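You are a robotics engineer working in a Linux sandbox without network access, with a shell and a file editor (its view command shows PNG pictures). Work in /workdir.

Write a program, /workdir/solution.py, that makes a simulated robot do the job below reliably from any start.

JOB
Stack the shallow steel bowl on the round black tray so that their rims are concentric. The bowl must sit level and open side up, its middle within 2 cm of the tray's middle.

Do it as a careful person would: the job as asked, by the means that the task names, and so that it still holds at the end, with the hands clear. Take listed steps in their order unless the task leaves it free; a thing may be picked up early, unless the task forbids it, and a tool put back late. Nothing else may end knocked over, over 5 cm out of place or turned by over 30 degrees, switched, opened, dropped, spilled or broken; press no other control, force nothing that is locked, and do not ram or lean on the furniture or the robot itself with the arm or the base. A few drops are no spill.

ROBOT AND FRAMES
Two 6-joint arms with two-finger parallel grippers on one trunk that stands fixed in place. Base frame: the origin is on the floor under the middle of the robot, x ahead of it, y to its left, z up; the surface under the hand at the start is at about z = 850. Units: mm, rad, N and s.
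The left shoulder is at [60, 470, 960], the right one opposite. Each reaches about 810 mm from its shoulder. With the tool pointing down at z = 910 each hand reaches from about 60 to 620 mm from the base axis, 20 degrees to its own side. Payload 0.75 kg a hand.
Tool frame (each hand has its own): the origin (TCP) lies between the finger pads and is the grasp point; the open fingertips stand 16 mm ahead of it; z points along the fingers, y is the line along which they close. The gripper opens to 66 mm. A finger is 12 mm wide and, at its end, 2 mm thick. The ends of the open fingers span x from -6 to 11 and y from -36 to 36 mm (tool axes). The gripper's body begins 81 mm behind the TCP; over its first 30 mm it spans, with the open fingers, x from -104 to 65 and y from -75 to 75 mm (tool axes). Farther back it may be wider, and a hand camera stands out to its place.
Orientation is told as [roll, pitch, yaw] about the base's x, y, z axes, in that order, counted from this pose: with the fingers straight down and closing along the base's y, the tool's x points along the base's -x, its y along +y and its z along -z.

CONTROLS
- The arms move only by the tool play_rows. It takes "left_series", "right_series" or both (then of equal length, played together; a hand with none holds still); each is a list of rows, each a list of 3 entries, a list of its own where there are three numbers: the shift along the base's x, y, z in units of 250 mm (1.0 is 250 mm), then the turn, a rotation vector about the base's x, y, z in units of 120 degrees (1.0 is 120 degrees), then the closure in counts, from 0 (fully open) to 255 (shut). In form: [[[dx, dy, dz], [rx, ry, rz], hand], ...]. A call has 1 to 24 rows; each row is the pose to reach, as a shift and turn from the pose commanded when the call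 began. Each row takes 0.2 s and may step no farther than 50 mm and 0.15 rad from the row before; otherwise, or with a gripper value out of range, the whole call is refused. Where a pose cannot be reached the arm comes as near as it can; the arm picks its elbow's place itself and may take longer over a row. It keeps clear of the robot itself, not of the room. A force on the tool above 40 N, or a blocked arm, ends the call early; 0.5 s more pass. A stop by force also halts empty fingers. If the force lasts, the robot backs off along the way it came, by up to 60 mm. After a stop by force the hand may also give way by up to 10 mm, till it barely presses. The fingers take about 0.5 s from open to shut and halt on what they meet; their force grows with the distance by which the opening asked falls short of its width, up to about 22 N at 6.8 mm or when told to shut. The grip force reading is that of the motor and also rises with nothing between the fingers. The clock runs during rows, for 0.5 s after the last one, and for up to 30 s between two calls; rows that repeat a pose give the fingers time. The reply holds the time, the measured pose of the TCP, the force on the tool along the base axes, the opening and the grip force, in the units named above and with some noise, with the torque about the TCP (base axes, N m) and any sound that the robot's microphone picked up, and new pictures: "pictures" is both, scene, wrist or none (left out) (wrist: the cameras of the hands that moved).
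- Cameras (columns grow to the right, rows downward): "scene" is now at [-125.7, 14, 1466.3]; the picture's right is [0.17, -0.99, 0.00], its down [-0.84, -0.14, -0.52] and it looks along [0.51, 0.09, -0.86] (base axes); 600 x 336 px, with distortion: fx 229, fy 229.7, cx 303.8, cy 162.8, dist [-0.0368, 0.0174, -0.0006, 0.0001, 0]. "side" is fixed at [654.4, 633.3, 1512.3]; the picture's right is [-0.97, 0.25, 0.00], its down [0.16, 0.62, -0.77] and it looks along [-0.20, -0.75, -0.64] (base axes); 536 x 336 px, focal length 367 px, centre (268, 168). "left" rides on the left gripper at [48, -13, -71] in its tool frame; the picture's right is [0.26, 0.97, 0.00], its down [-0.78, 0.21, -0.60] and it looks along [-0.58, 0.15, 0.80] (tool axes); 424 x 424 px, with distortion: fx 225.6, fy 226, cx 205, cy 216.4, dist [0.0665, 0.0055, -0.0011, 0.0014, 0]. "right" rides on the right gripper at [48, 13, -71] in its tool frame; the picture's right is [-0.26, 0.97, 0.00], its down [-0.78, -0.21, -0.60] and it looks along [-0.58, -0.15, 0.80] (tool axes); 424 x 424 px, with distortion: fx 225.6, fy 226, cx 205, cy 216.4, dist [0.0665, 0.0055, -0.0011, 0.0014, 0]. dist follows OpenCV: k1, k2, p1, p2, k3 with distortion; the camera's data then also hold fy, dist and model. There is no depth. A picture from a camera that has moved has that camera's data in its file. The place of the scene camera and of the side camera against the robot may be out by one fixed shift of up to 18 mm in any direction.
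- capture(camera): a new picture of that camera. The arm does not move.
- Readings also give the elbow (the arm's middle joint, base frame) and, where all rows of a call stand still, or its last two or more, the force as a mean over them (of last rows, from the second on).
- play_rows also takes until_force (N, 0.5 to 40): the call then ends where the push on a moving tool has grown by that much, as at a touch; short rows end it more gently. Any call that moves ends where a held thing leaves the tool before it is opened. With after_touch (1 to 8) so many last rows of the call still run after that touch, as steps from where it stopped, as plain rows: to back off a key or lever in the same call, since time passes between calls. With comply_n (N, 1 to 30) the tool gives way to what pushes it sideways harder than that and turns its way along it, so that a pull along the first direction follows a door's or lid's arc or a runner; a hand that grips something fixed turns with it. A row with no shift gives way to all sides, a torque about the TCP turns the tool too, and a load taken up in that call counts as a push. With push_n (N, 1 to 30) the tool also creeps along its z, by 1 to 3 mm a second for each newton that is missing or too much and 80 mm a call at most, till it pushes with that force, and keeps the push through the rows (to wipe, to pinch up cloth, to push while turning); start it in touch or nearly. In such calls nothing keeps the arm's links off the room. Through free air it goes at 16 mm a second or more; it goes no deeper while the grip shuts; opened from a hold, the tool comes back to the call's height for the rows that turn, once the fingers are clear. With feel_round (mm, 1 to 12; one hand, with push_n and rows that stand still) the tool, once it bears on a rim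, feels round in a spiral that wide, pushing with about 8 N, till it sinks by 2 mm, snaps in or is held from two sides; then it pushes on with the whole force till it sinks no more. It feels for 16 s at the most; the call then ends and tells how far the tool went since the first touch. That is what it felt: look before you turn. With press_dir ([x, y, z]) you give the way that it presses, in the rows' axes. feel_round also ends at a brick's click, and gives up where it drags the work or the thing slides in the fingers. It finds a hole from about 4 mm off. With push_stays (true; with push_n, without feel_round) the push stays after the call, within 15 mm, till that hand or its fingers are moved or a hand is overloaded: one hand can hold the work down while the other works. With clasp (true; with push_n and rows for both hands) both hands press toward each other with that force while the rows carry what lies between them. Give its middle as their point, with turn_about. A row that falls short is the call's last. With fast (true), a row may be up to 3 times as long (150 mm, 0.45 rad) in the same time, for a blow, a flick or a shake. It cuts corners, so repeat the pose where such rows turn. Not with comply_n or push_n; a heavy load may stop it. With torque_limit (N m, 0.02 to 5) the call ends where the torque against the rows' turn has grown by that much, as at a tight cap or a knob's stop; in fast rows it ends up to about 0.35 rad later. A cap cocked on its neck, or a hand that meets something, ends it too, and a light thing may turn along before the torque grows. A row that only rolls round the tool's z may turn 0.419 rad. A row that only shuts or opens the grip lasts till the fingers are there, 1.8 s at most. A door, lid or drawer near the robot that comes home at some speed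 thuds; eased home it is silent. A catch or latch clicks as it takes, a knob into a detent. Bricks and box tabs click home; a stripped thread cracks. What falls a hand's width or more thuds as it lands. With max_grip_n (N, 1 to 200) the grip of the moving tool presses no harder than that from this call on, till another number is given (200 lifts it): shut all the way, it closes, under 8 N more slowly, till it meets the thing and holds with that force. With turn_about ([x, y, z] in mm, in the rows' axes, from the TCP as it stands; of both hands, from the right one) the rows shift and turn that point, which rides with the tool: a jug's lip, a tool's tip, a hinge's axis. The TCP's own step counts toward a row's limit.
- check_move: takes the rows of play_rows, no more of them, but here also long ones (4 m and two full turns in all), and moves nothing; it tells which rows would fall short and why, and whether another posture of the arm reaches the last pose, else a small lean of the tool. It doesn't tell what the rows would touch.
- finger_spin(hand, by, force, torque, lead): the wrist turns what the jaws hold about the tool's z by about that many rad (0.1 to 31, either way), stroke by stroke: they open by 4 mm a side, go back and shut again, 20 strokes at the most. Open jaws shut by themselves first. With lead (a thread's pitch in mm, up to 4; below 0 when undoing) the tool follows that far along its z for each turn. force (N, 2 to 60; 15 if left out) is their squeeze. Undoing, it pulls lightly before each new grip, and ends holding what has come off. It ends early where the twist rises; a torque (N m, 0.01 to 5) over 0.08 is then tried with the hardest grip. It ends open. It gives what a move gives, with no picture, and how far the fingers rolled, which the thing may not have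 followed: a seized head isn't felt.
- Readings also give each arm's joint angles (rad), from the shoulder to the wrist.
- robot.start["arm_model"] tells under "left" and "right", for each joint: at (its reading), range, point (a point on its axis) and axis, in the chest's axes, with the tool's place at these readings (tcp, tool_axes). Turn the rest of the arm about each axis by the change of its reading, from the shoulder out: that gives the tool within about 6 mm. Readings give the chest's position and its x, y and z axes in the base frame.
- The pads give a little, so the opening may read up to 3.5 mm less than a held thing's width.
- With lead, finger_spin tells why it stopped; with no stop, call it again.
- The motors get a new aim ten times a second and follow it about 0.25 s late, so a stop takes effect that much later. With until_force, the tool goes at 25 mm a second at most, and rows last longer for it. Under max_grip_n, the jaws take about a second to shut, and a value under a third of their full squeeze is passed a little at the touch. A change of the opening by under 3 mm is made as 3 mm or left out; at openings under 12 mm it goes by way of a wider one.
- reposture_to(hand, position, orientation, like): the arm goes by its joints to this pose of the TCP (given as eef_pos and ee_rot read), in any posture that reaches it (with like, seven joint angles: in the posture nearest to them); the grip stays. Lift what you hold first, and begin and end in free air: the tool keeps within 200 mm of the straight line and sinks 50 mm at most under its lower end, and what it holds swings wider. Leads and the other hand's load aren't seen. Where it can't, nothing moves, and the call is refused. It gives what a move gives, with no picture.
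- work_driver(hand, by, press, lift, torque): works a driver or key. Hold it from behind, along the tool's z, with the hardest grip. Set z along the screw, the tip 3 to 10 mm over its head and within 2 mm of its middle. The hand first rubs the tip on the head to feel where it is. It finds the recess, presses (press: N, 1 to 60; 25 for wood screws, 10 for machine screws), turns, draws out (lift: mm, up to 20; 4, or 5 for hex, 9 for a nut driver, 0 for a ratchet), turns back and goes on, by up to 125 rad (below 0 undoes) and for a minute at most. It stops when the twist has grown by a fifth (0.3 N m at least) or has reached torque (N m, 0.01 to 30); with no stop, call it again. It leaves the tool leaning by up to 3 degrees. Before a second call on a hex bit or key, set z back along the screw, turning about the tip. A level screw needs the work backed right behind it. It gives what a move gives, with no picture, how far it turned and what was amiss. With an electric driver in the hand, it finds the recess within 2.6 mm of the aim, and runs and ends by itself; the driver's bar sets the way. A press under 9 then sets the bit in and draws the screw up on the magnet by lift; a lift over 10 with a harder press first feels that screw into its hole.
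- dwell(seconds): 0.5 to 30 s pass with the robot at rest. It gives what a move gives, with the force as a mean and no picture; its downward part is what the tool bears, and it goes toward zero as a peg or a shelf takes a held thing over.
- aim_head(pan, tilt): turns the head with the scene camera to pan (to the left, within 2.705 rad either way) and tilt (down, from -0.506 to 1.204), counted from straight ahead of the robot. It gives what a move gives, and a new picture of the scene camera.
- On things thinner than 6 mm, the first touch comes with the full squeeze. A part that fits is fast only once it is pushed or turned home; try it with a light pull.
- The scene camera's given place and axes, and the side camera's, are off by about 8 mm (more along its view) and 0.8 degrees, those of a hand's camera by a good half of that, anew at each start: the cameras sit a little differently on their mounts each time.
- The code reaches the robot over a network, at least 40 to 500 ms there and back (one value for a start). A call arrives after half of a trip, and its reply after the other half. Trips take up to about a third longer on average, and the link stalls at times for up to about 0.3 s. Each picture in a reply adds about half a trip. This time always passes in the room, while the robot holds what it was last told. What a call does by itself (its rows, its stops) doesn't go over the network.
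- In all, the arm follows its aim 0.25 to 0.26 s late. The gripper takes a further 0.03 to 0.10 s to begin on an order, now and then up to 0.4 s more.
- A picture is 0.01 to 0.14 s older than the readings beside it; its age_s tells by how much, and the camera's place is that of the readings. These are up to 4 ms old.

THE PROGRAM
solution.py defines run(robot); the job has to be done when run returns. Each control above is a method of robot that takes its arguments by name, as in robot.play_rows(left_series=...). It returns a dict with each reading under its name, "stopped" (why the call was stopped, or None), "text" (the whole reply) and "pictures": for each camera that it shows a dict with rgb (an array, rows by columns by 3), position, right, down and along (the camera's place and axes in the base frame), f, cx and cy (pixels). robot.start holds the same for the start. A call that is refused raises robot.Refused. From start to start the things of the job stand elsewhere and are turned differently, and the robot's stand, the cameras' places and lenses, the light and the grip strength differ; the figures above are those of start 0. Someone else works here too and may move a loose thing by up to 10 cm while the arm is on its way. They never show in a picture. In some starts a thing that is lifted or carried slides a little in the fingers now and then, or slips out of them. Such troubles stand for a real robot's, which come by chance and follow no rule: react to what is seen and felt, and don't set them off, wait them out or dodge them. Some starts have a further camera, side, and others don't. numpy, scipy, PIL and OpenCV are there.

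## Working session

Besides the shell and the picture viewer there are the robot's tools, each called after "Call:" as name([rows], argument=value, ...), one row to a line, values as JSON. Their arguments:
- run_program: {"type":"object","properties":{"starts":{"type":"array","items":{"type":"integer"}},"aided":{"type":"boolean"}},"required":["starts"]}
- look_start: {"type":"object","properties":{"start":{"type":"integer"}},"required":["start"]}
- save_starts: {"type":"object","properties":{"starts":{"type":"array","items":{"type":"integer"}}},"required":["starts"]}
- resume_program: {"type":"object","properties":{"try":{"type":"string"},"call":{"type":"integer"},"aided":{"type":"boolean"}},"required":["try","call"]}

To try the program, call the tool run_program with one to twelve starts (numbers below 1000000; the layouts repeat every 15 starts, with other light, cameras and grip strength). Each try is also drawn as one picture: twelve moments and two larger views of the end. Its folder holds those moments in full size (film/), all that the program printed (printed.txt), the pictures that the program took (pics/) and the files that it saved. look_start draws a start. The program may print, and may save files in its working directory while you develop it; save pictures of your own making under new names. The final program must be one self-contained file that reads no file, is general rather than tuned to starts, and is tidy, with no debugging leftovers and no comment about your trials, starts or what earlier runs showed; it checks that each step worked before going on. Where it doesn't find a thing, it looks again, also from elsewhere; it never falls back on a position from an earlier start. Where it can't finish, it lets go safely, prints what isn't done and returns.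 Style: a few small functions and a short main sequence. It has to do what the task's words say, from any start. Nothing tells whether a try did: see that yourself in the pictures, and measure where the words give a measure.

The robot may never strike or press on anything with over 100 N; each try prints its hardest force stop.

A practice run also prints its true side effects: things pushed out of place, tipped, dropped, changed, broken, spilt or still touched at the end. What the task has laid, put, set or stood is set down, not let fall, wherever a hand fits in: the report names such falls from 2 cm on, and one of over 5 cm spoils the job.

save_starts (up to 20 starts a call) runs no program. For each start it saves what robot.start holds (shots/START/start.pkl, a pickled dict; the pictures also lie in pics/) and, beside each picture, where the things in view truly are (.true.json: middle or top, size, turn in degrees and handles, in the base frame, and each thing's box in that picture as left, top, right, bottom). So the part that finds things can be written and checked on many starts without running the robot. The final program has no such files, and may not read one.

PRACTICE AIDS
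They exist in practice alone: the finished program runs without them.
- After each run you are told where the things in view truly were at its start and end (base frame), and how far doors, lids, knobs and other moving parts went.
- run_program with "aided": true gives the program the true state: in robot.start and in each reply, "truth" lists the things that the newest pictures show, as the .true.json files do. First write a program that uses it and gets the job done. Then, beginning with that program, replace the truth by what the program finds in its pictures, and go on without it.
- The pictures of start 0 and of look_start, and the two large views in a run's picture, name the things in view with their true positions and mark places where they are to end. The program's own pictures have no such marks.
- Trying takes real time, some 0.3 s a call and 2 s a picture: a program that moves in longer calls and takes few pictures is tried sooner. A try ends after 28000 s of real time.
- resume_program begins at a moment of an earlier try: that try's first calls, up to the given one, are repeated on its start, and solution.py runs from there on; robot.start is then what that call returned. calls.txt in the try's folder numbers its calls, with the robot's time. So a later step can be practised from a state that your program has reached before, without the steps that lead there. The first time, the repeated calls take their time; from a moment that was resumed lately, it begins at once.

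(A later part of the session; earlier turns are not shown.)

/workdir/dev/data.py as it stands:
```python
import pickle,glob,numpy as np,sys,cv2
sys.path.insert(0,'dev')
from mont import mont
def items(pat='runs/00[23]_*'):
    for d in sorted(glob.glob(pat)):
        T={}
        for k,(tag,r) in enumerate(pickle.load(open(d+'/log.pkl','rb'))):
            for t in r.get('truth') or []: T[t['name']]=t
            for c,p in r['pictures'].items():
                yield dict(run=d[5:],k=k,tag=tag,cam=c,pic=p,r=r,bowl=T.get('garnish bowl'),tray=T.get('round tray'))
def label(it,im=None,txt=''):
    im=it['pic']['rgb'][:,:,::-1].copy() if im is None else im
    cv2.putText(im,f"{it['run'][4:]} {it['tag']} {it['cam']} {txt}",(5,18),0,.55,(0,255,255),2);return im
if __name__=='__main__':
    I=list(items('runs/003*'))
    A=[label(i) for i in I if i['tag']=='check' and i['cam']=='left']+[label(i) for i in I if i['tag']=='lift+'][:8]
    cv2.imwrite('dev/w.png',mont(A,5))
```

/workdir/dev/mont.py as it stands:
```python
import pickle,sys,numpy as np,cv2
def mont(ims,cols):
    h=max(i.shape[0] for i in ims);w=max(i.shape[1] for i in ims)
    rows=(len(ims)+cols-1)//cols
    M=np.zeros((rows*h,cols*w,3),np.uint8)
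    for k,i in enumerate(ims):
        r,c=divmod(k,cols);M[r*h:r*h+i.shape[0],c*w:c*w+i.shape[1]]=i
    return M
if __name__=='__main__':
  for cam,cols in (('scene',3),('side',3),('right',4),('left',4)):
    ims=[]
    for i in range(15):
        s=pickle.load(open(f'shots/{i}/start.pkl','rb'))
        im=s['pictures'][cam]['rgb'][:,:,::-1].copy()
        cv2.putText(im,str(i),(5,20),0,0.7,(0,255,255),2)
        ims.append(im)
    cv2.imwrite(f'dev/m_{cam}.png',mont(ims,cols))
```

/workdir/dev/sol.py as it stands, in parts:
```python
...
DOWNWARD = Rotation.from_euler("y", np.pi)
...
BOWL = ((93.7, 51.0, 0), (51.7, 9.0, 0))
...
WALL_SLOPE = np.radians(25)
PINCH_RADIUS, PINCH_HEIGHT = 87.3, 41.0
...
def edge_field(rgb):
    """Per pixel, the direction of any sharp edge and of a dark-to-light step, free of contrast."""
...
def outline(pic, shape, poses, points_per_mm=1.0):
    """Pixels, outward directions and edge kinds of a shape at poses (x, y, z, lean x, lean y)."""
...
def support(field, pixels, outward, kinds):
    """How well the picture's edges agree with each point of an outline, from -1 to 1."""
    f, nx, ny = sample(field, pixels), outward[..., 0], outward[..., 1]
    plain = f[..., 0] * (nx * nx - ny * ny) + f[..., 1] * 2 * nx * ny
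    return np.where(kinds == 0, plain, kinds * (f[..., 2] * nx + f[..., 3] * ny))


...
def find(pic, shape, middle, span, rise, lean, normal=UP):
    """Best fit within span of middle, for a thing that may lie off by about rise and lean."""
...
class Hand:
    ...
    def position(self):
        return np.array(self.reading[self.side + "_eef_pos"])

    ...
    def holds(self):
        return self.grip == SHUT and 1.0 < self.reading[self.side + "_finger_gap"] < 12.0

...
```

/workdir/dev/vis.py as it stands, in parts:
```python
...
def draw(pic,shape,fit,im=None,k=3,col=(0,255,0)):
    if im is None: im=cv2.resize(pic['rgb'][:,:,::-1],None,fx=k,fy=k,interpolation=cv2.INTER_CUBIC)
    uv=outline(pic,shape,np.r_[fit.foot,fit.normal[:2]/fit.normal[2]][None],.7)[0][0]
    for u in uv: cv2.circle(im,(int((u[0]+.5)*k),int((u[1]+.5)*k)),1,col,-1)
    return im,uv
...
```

View /workdir/runs/005_start102/film.png

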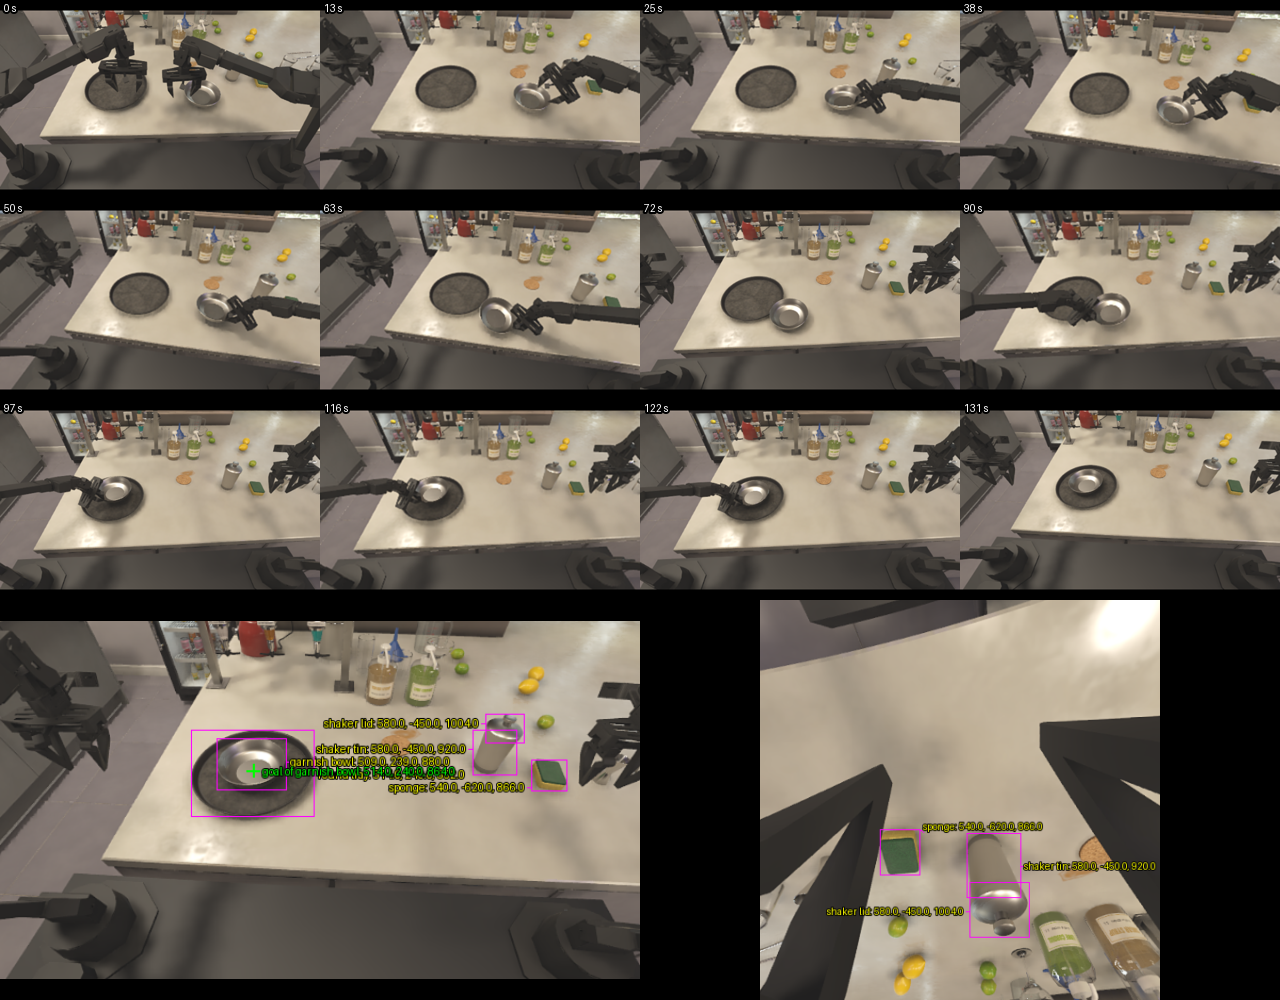

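```bash
cd /workdir; head -44 runs/005_start102/log.txt | cut -c1-135; ls runs/005_start102/film runs/005_start102/pics | grep png | tr '\n' ' '; python - <<'E'
import cv2,glob,sys
sys.path.insert(0,'dev');from mont import mont
fs=sorted(glob.glob('runs/005_start102/film/*.png'))
ims=[]
for k in (2,4,5,6):
    im=cv2.imread(fs[k]);h,w=im.shape[:2];ims.append(cv2.resize(im[int(h*.25):int(h*.8),int(w*.3):int(w*.85)],(800,450),interpolation=cv2.INTER_CUBIC))
cv2.imwrite('dev/w.png',mont(ims,2))
E
```

```text
   3.0 l _m<withdraw            at [ 273.  471. 1104.] err [2.8 1.  4.1] 1.1deg F [7.8, -1.0, 1.1] gap 66.0 0.2
   6.2 r _m<withdraw            at [ 275. -471. 1103.] err [ 5.1 -0.8  3.3] 1.0deg F [7.7, 2.3, 0.5] gap 66.0 0.1
   find tray scene span (350, 650) foot [524.6 243.9 844.1] d [ 24.6 243.9  -5.9] lean [ 0.  -0.2] score 0.62
   find bowl scene span (350, 650) foot [ 431.2 -222.8  845.4] d [ -68.8 -222.8   -0.8] lean [-0.  0.] score 0.44
  12.9 r _m<pick_up             at [ 305. -226. 1052.] err [-6.4 -1.5  2. ] 1.4deg F [-6.0, -8.6, -2.9] gap 66.0 0.0
   find bowl wrist span 70 foot [ 426.9 -213.6  858.4] d [-4.3  9.2  8.4] lean [ 0.3 -2. ] score 0.57
  15.1 r _m<settle              at [ 336. -285.  959.] err [ 1.4 -0.3  5.1] 0.7deg F [0.0, 0.6, 7.4] gap 50.1 0.1
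  16.1 r _m<settle              at [ 335. -284.  954.] err [0.3 0.7 0. ] 0.4deg F [0.4, 1.9, 8.4] gap 50.1 0.0
   find bowl wrist span 30 foot [ 428.7 -218.5  856.2] d [ 1.8 -4.9 -2.3] lean [-0.3 -1. ] score 0.26
  17.8 r _m<pick_up             at [ 338. -280.  937.] err [-0.9 -0.6  0.6] 0.3deg F [1.7, -1.2, 7.3] gap 50.1 0.0
  19.4 r _m<settle              at [ 354. -268.  893.] err [-1.1  0.4 -2.6] 0.2deg F [2.6, 0.9, 7.7] gap 50.1 0.0
  21.2 r _m<set_grip            at [ 354. -268.  892.] err [-0.8  0.4 -0.5] 0.2deg F [-2.5, -0.2, 3.5] gap 2.5 24.6
  22.8 r _m<settle              at [ 349. -270.  914.] err [ -4.8  -2.4 -17.2] 2.8deg F [1.6, 0.6, -12.9] gap 2.5 24.9
  24.0 r _m<settle              at [ 354. -268.  930.] err [ 0.   0.  -1.2] 0.4deg F [1.7, 0.8, -11.8] gap 2.5 24.9
  25.2 r _m<carry               at [ 343. -232.  941.] err [ 3.  -2.2 10.7] 1.9deg F [-10.1, -8.9, -1.2] gap 12.2 0.7
  27.2 r _m<set_grip            at [ 344. -230.  941.] err [1.1 1.8 0.4] 0.4deg F [-3.6, -3.6, 0.8] gap 50.3 0.1
  29.1 r _m<withdraw            at [ 324. -246. 1038.] err [ 1.2  2.6 -6. ] 1.2deg F [0.8, 2.2, -9.5] gap 50.3 0.0
  31.5 r _m<withdraw            at [ 274. -469. 1106.] err [3.6 0.8 5.9] 2.8deg F [0.4, 1.5, -8.8] gap 66.0 0.1
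   find tray scene span (350, 650) foot [522.4 243.9 845. ] d [ 22.4 243.9  -5. ] lean [-0.2 -0.3] score 0.62
   find bowl scene span (350, 650) foot [ 418.4 -171.7  846.2] d [ -81.6 -171.7   -0.7] lean [-0.1  0. ] score 0.43
  38.4 r _m<pick_up             at [ 294. -188. 1054.] err [-5.4 -1.3  3.7] 2.2deg F [-6.6, -10.2, -5.4] gap 66.0 0.1
   find bowl wrist span 70 foot [ 414.  -162.8  857.9] d [-4.3  8.9  7.9] lean [ 0.4 -1.9] score 0.55
  40.7 r _m<settle              at [ 333. -242.  959.] err [3.7 1.3 6. ] 1.1deg F [-0.9, 1.5, 6.9] gap 50.1 0.0
  41.7 r _m<settle              at [ 329. -244.  953.] err [-0.3 -0.2  0. ] 0.3deg F [-0.1, 0.2, 6.1] gap 50.1 0.1
   find bowl wrist span 30 foot [ 415.  -167.2  856. ] d [ 1.  -4.4 -2. ] lean [-0.8 -1.9] score 0.28
  43.4 r _m<pick_up             at [ 331. -241.  934.] err [-0.2 -0.9  0.4] 0.4deg F [2.1, 0.9, 6.8] gap 50.1 0.0
  45.0 r _m<settle              at [ 345. -229.  888.] err [-2.  -2.4 -5.4] 1.0deg F [-4.9, -5.2, 3.7] gap 50.1 0.0
  46.0 r _m<settle              at [ 345. -226.  889.] err [-1.7  0.3 -4.2] 0.5deg F [-4.5, -2.4, -1.5] gap 50.1 0.0
  46.9 r _m<settle              at [ 347. -226.  891.] err [-0.   0.3 -2.5] 0.4deg F [-3.6, -5.3, -5.3] gap 50.1 0.0
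  48.7 r _m<set_grip            at [ 347. -226.  891.] err [ 0.4 -0.2  0.3] 0.3deg F [-2.9, -3.2, 0.1] gap 2.5 25.5
  50.3 r _m<settle              at [ 346. -227.  919.] err [ -0.8  -0.8 -11.1] 1.2deg F [1.3, -0.2, -13.6] gap 2.5 25.7
  51.5 r _m<settle              at [ 347. -226.  930.] err [-0.3 -0.3 -0.2] 0.5deg F [1.3, 1.3, -12.3] gap 2.5 24.9
  52.7 r _m<carry               at [ 334. -188.  945.] err [ 2.   0.8 15.4] 2.1deg F [-9.1, -12.1, -3.7] gap 6.1 22.4
  53.9 r _m<carry               at [ 318. -153.  928.] err [-0.1 -1.8 -1.7] 0.3deg F [-8.0, -10.9, -3.5] gap 2.5 24.8
  55.1 r _m<carry               at [ 306. -113.  932.] err [ 1.6 -0.5  1.6] 0.2deg F [-8.3, -12.0, -4.1] gap 2.5 25.0
  56.3 r _m<carry               at [293. -73. 930.] err [1.3 1.  0.2] 0.2deg F [-7.5, -13.2, -3.0] gap 2.3 25.1
  57.3 r _m<settle              at [292. -71. 930.] err [0.1 2.6 0.1] 0.2deg F [0.1, -3.5, 2.0] gap 2.3 24.8
   find tray scene span 120 foot [523.2 244.2 844.8] d [ 0.8  0.4 -0.2] lean [-0.2 -0.3] score 0.62
  59.3 r _m<lower               at [291. -72. 918.] err [-0.5  2.4  3.9] 0.8deg F [0.8, 2.6, 6.5] gap 2.5 24.9
  60.5 r _m<lower               at [291. -73. 915.] err [-0.5  1.3  4.7] 0.9deg F [-0.7, -0.2, 10.4] gap 2.5 25.4
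  61.6 r _m<lower               at [291. -74. 906.] err [-0.4 -0.4 -0.3] 0.3deg F [2.6, 1.2, 8.4] gap 2.5 25.1
  62.6 r _m<lower               at [291. -74. 902.] err [-0.2 -0.3  0.5] 0.3deg F [0.7, 0.1, 9.9] gap 2.6 25.0
  64.1 r _m<lower               at [291. -74. 896.] err [-0.6  0.2 -2.3] 0.0deg F [3.2, 4.1, 1.3] gap 0.0 19.6 !! time_s: 64.1 | left_e
  65.9 r _m<set_grip            at [291. -74. 896.] err [0.  0.3 0.3] 0.1deg F [2.9, 5.0, 1.7] gap 51.0 0.2
00_0s.png 01_13s.png 02_25s.png 03_38s.png 04_50s.png 05_63s.png 06_72s.png 07_90s.png 08_97s.png 09_116s.png 10_122s.png 11_131s.png 000_left.png 000_right.png 000_scene.png 000_side.png 004_scene.png 007_right.png 010_right.png 023_scene.png 026_right.png 029_right.png 045_scene.png 056_scene.png 059_left.png 062_left.png 078_scene.png 090_scene.png 104_scene.png 109_scene.png 
```

View /workdir/dev/w.png

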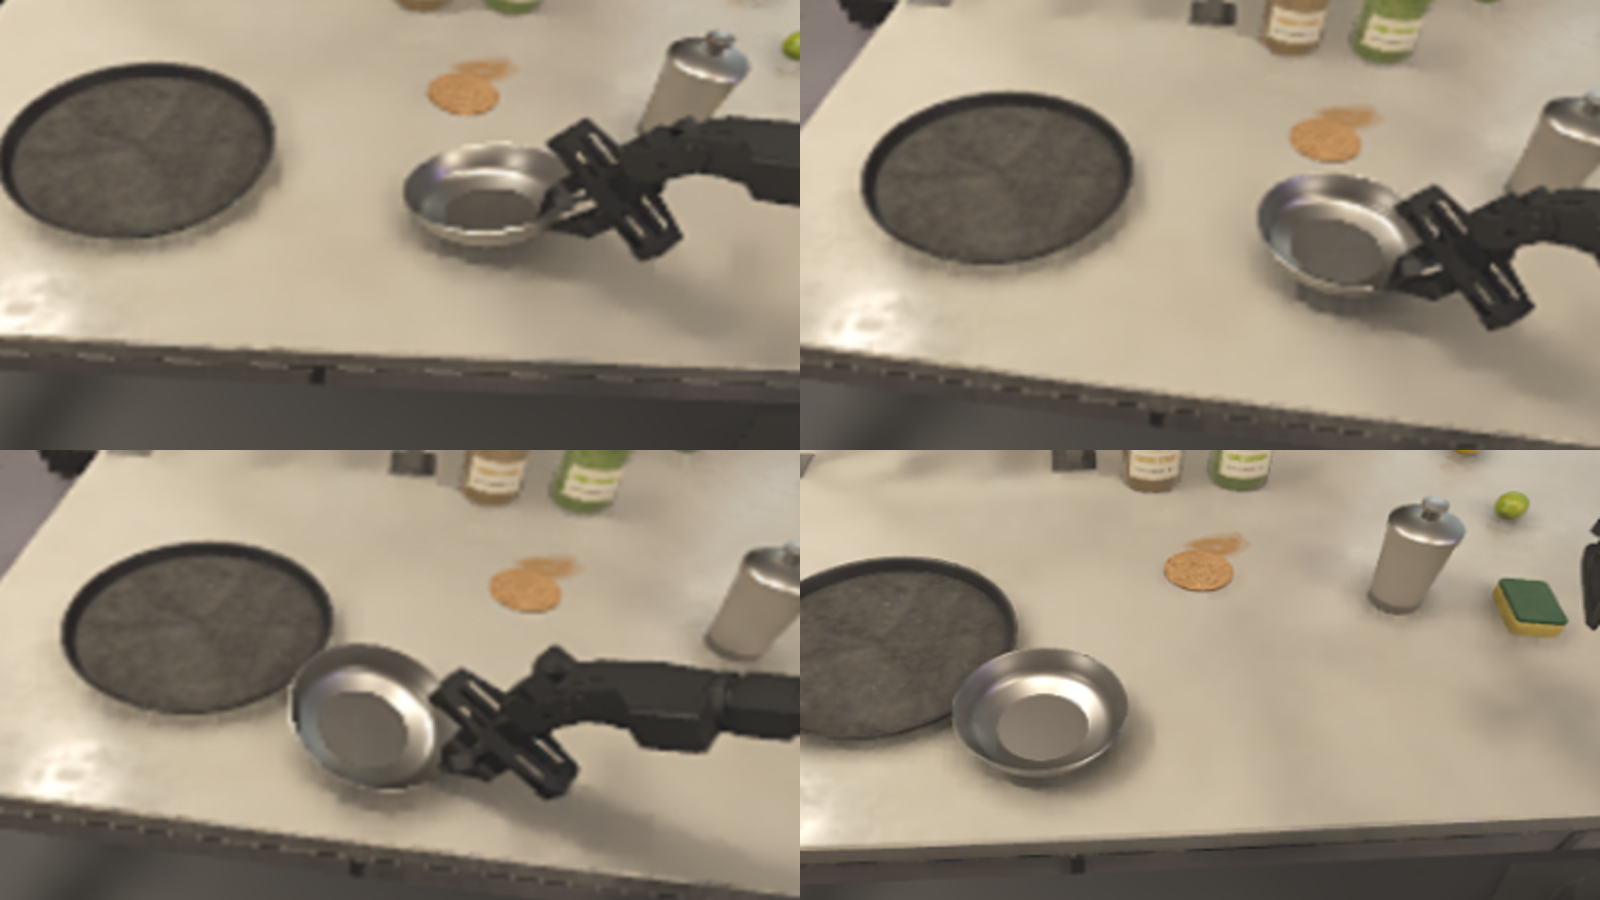

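```bash
cd /workdir; cat > dev/t_hand.py <<'E'
import sys,time;sys.path.insert(0,'dev')
from sol import *
import vis
from data import *
np.set_printoptions(precision=1,suppress=True,linewidth=170)
def rings(pic,shape,f):
    F=edge_field(pic['rgb']);pose=np.r_[f.foot,f.normal[:2]/f.normal[2]][None]
    return np.array([support(F,*outline(pic,(s,),pose)).mean() for s in shape])
ims=[];line=''
for it in items('runs/003*'):
    if it['cam'] in('left','right') and it['tag'] in('lift+','over','down12') and it['r'][it['cam']+'_finger_gap']<10:
        pic=it['pic'];r=it['r'];s_=it['cam']
        p=np.array(r[s_+'_eef_pos']);R=Rotation.from_euler('xyz',r[s_+'_ee_rot'])*DOWNWARD
        x,y,z=R.as_matrix().T; s=np.sign(y[2]);T=WALL_SLOPE
        u=z*np.sin(T)+s*y*np.cos(T); ez=-z*np.cos(T)+s*y*np.sin(T)
        c=p+PINCH_RADIUS*u-PINCH_HEIGHT*ez
        t0=time.time();f=find(pic,BOWL,c,10,11,.06,ez);d=f.foot-c
        if it['tag']=='lift+': print(line);line=f"{it['run'][9:]:3}{s_[0]}{s:+.0f}"
        line+=f" | {np.array([d@u,d@x,d@ez])} {np.degrees([f.normal@u,f.normal@x])} {(100*rings(pic,BOWL,f)).astype(int)}"
        if it['tag']!='down12' and len(ims)<20: ims.append(label(it,vis.draw(pic,BOWL,f,k=1)[0]))
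print(line,time.time()-t0)
cv2.imwrite('dev/w.png',mont(ims,5))
E
python dev/t_hand.py
```

```text
0  r+1 | [ 0.7 12.3 -3.4] [ 1.5 -1.2] [ 7 45] | [ 2.7 11.9 -4.7] [-0.3 -0.2] [ 8 44] | [ 2.2 12.2 -4.9] [-0.2 -0.3] [ 7 46]
0  l-1 | [ 6.6  8.8 -1.8] [0.7 0.5] [ 6 38] | [ 8.8  7.7 -3.7] [-1.3  2. ] [ 8 35] | [ 5.3 10.2 -0. ] [ 0.9 -0.1] [ 7 39]
1  r-1 | [-3.8  0.   4. ] [1.8 1.5] [ 8 44] | [-5.   0.1  4.2] [2.  1.4] [ 8 43] | [-4.1 -0.5  3.4] [1.  1.5] [11 35]
1  l+1 | [ -0.4 -10.2   0.1] [ 0.3 -0.6] [16 22] | [  6.5 -11.   -4.7] [ 0.8 -1. ] [11 32] | [  0.5 -11.5  -0.7] [ 0.5 -0.1] [15 23]
10 r+1 | [ 2.9 -1.7 -0.5] [0.5 1.5] [ 7 37] | [ 2.5 -1.3 -1.7] [-0.3  1.8] [ 6 45] | [ 2.3  0.3 -3. ] [ 1.6 -0.3] [ 6 44]
10 l-1 | [-3.3 -2.3 -1.1] [ 1.3 -2.8] [ 5 28] | [-1.6 -1.9 -2.3] [ 0.7 -2.1] [ 5 32] | [ 11.6  -1.7 -15.9] [-4.6 -2.6] [ 5 31]
11 r-1 | [-4.3  3.   1.1] [1.  0.1] [11 40] | [-4.1  3.   0.6] [ 0.1 -0.1] [14 33] | [-4.6  2.7  1.2] [0.2 0.3] [11 30]
11 l-1 | [-3.1 -6.7 -1.2] [ 1.1 -1.2] [ 8 49] | [-1.2 -7.2 -3.2] [ 0.4 -0.9] [ 8 57] | [-1.2 -7.1 -3.3] [ 0.6 -0.8] [ 7 59]
14 r-1 | [ 0.9 -2.  -8.8] [ 0.3 -1. ] [12 38] | [ 0.1 -1.5 -7.8] [ 1.7 -0.2] [10 43] | [ 0.5 -2.2 -8.4] [ 0.6 -0.7] [ 9 35]
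14 l+1 | [-10.7  -2.4   7.4] [ 2.1 -2.6] [ 7 36] | [13.7 -3.5 -7. ] [-1.2  0.6] [ 9 28] | [-1.6 -3.7  1.3] [-0.1 -2.4] [13 28]
2  l+1 | [15.7  7.6 -5.1] [-2.2 -1.9] [ 8 22] | [14.8  7.9 -4.2] [-2.1 -2.1] [ 6 31] | [ 8.1  7.4 -0.4] [-0.9 -1.7] [ 6 31]
4  l-1 | [-1.6 -8.  -6.7] [ 2.2 -1.6] [10 47] | [  2.4  -7.  -12.8] [ 0.8 -1.7] [11 54] | [  2.3  -6.8 -13. ] [ 0.8 -1.6] [12 53]
5  l+1 | [ 23.9 -12.8 -17.4] [-2.6 -4.1] [10 27] | [14.  -8.7 -6.6] [-1.6 -0.9] [17  7] | [  0.3 -12.3  -1.1] [ 0.2 -2.4] [22 12]
6  r+1 | [ 3.6 -4.1 -8.1] [0.6 0.1] [ 8 56] | [ -6.6  -6.  -16.6] [2.8 6.9] [ 1 30] | [  9.6  -8.  -24.1] [0.4 2.9] [12 52]
6  l-1 | [  3.6 -14.8  -9.8] [ 1.4 -0.8] [10 32] | [  3.8 -15.2 -10.3] [ 1.3 -1.3] [10 58] | [  4.5 -14.6 -10. ] [-0.1 -0.9] [11 41]
7  r+1 | [  1.4 -10.7  -4.3] [-0.9 -0.1] [ 9 44] | [  0.3 -10.5  -4.6] [-0.5 -1. ] [ 9 54] | [  0.4 -10.2  -4.3] [-0.5 -1.2] [10 54]
7  l-1 | [-0.4  2.1 -9.4] [1.1 2.8] [12 39] | [  0.8   3.  -11.1] [0.5 4.1] [ 8 44] | [  1.1   2.1 -11.2] [0.4 4.2] [ 9 40]
8  r-1 | [-5.6 17.7 -0.3] [0.  1.7] [ 8 44] | [-6.7 16.8  0.3] [0.5 2. ] [ 8 37] | [-6.6 17.  -0.3] [0.5 1.6] [ 9 36]
8  l+1 | [-1.7  8.4  8. ] [-0.4  4.1] [ 9 30] | [-1.5  7.6  8.2] [-1.7  4.5] [13 30] | [-1.4  7.5  7.6] [-1.7  4.5] [13 32]
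9  r+1 | [ 3.5 -1.8 -3.3] [-0.2  2.7] [ 8 45] | [ 3.5 -1.2 -3.8] [-0.2  2.6] [ 8 58] | [ 4.3 -2.1 -4.2] [-1.3  3.6] [ 7 43]
9  r+1 | [ 2.7 -4.  -4.4] [-0.7  2.7] [11 41] | [ 2.3 -3.6 -4.5] [-0.4  2.7] [ 8 43] | [ 1.3 -3.  -3.7] [0.8 1.5] [ 9 53]
9  l-1 | [ 0.4 -2.  -0.7] [-1.2  0.9] [ 5 34] | [-1.1 -0.4  2.2] [ 0.4 -0.2] [ 5 51] | [-0.5 -0.7  1.1] [-0.7  1. ] [ 5 41] 0.30426812171936035
```

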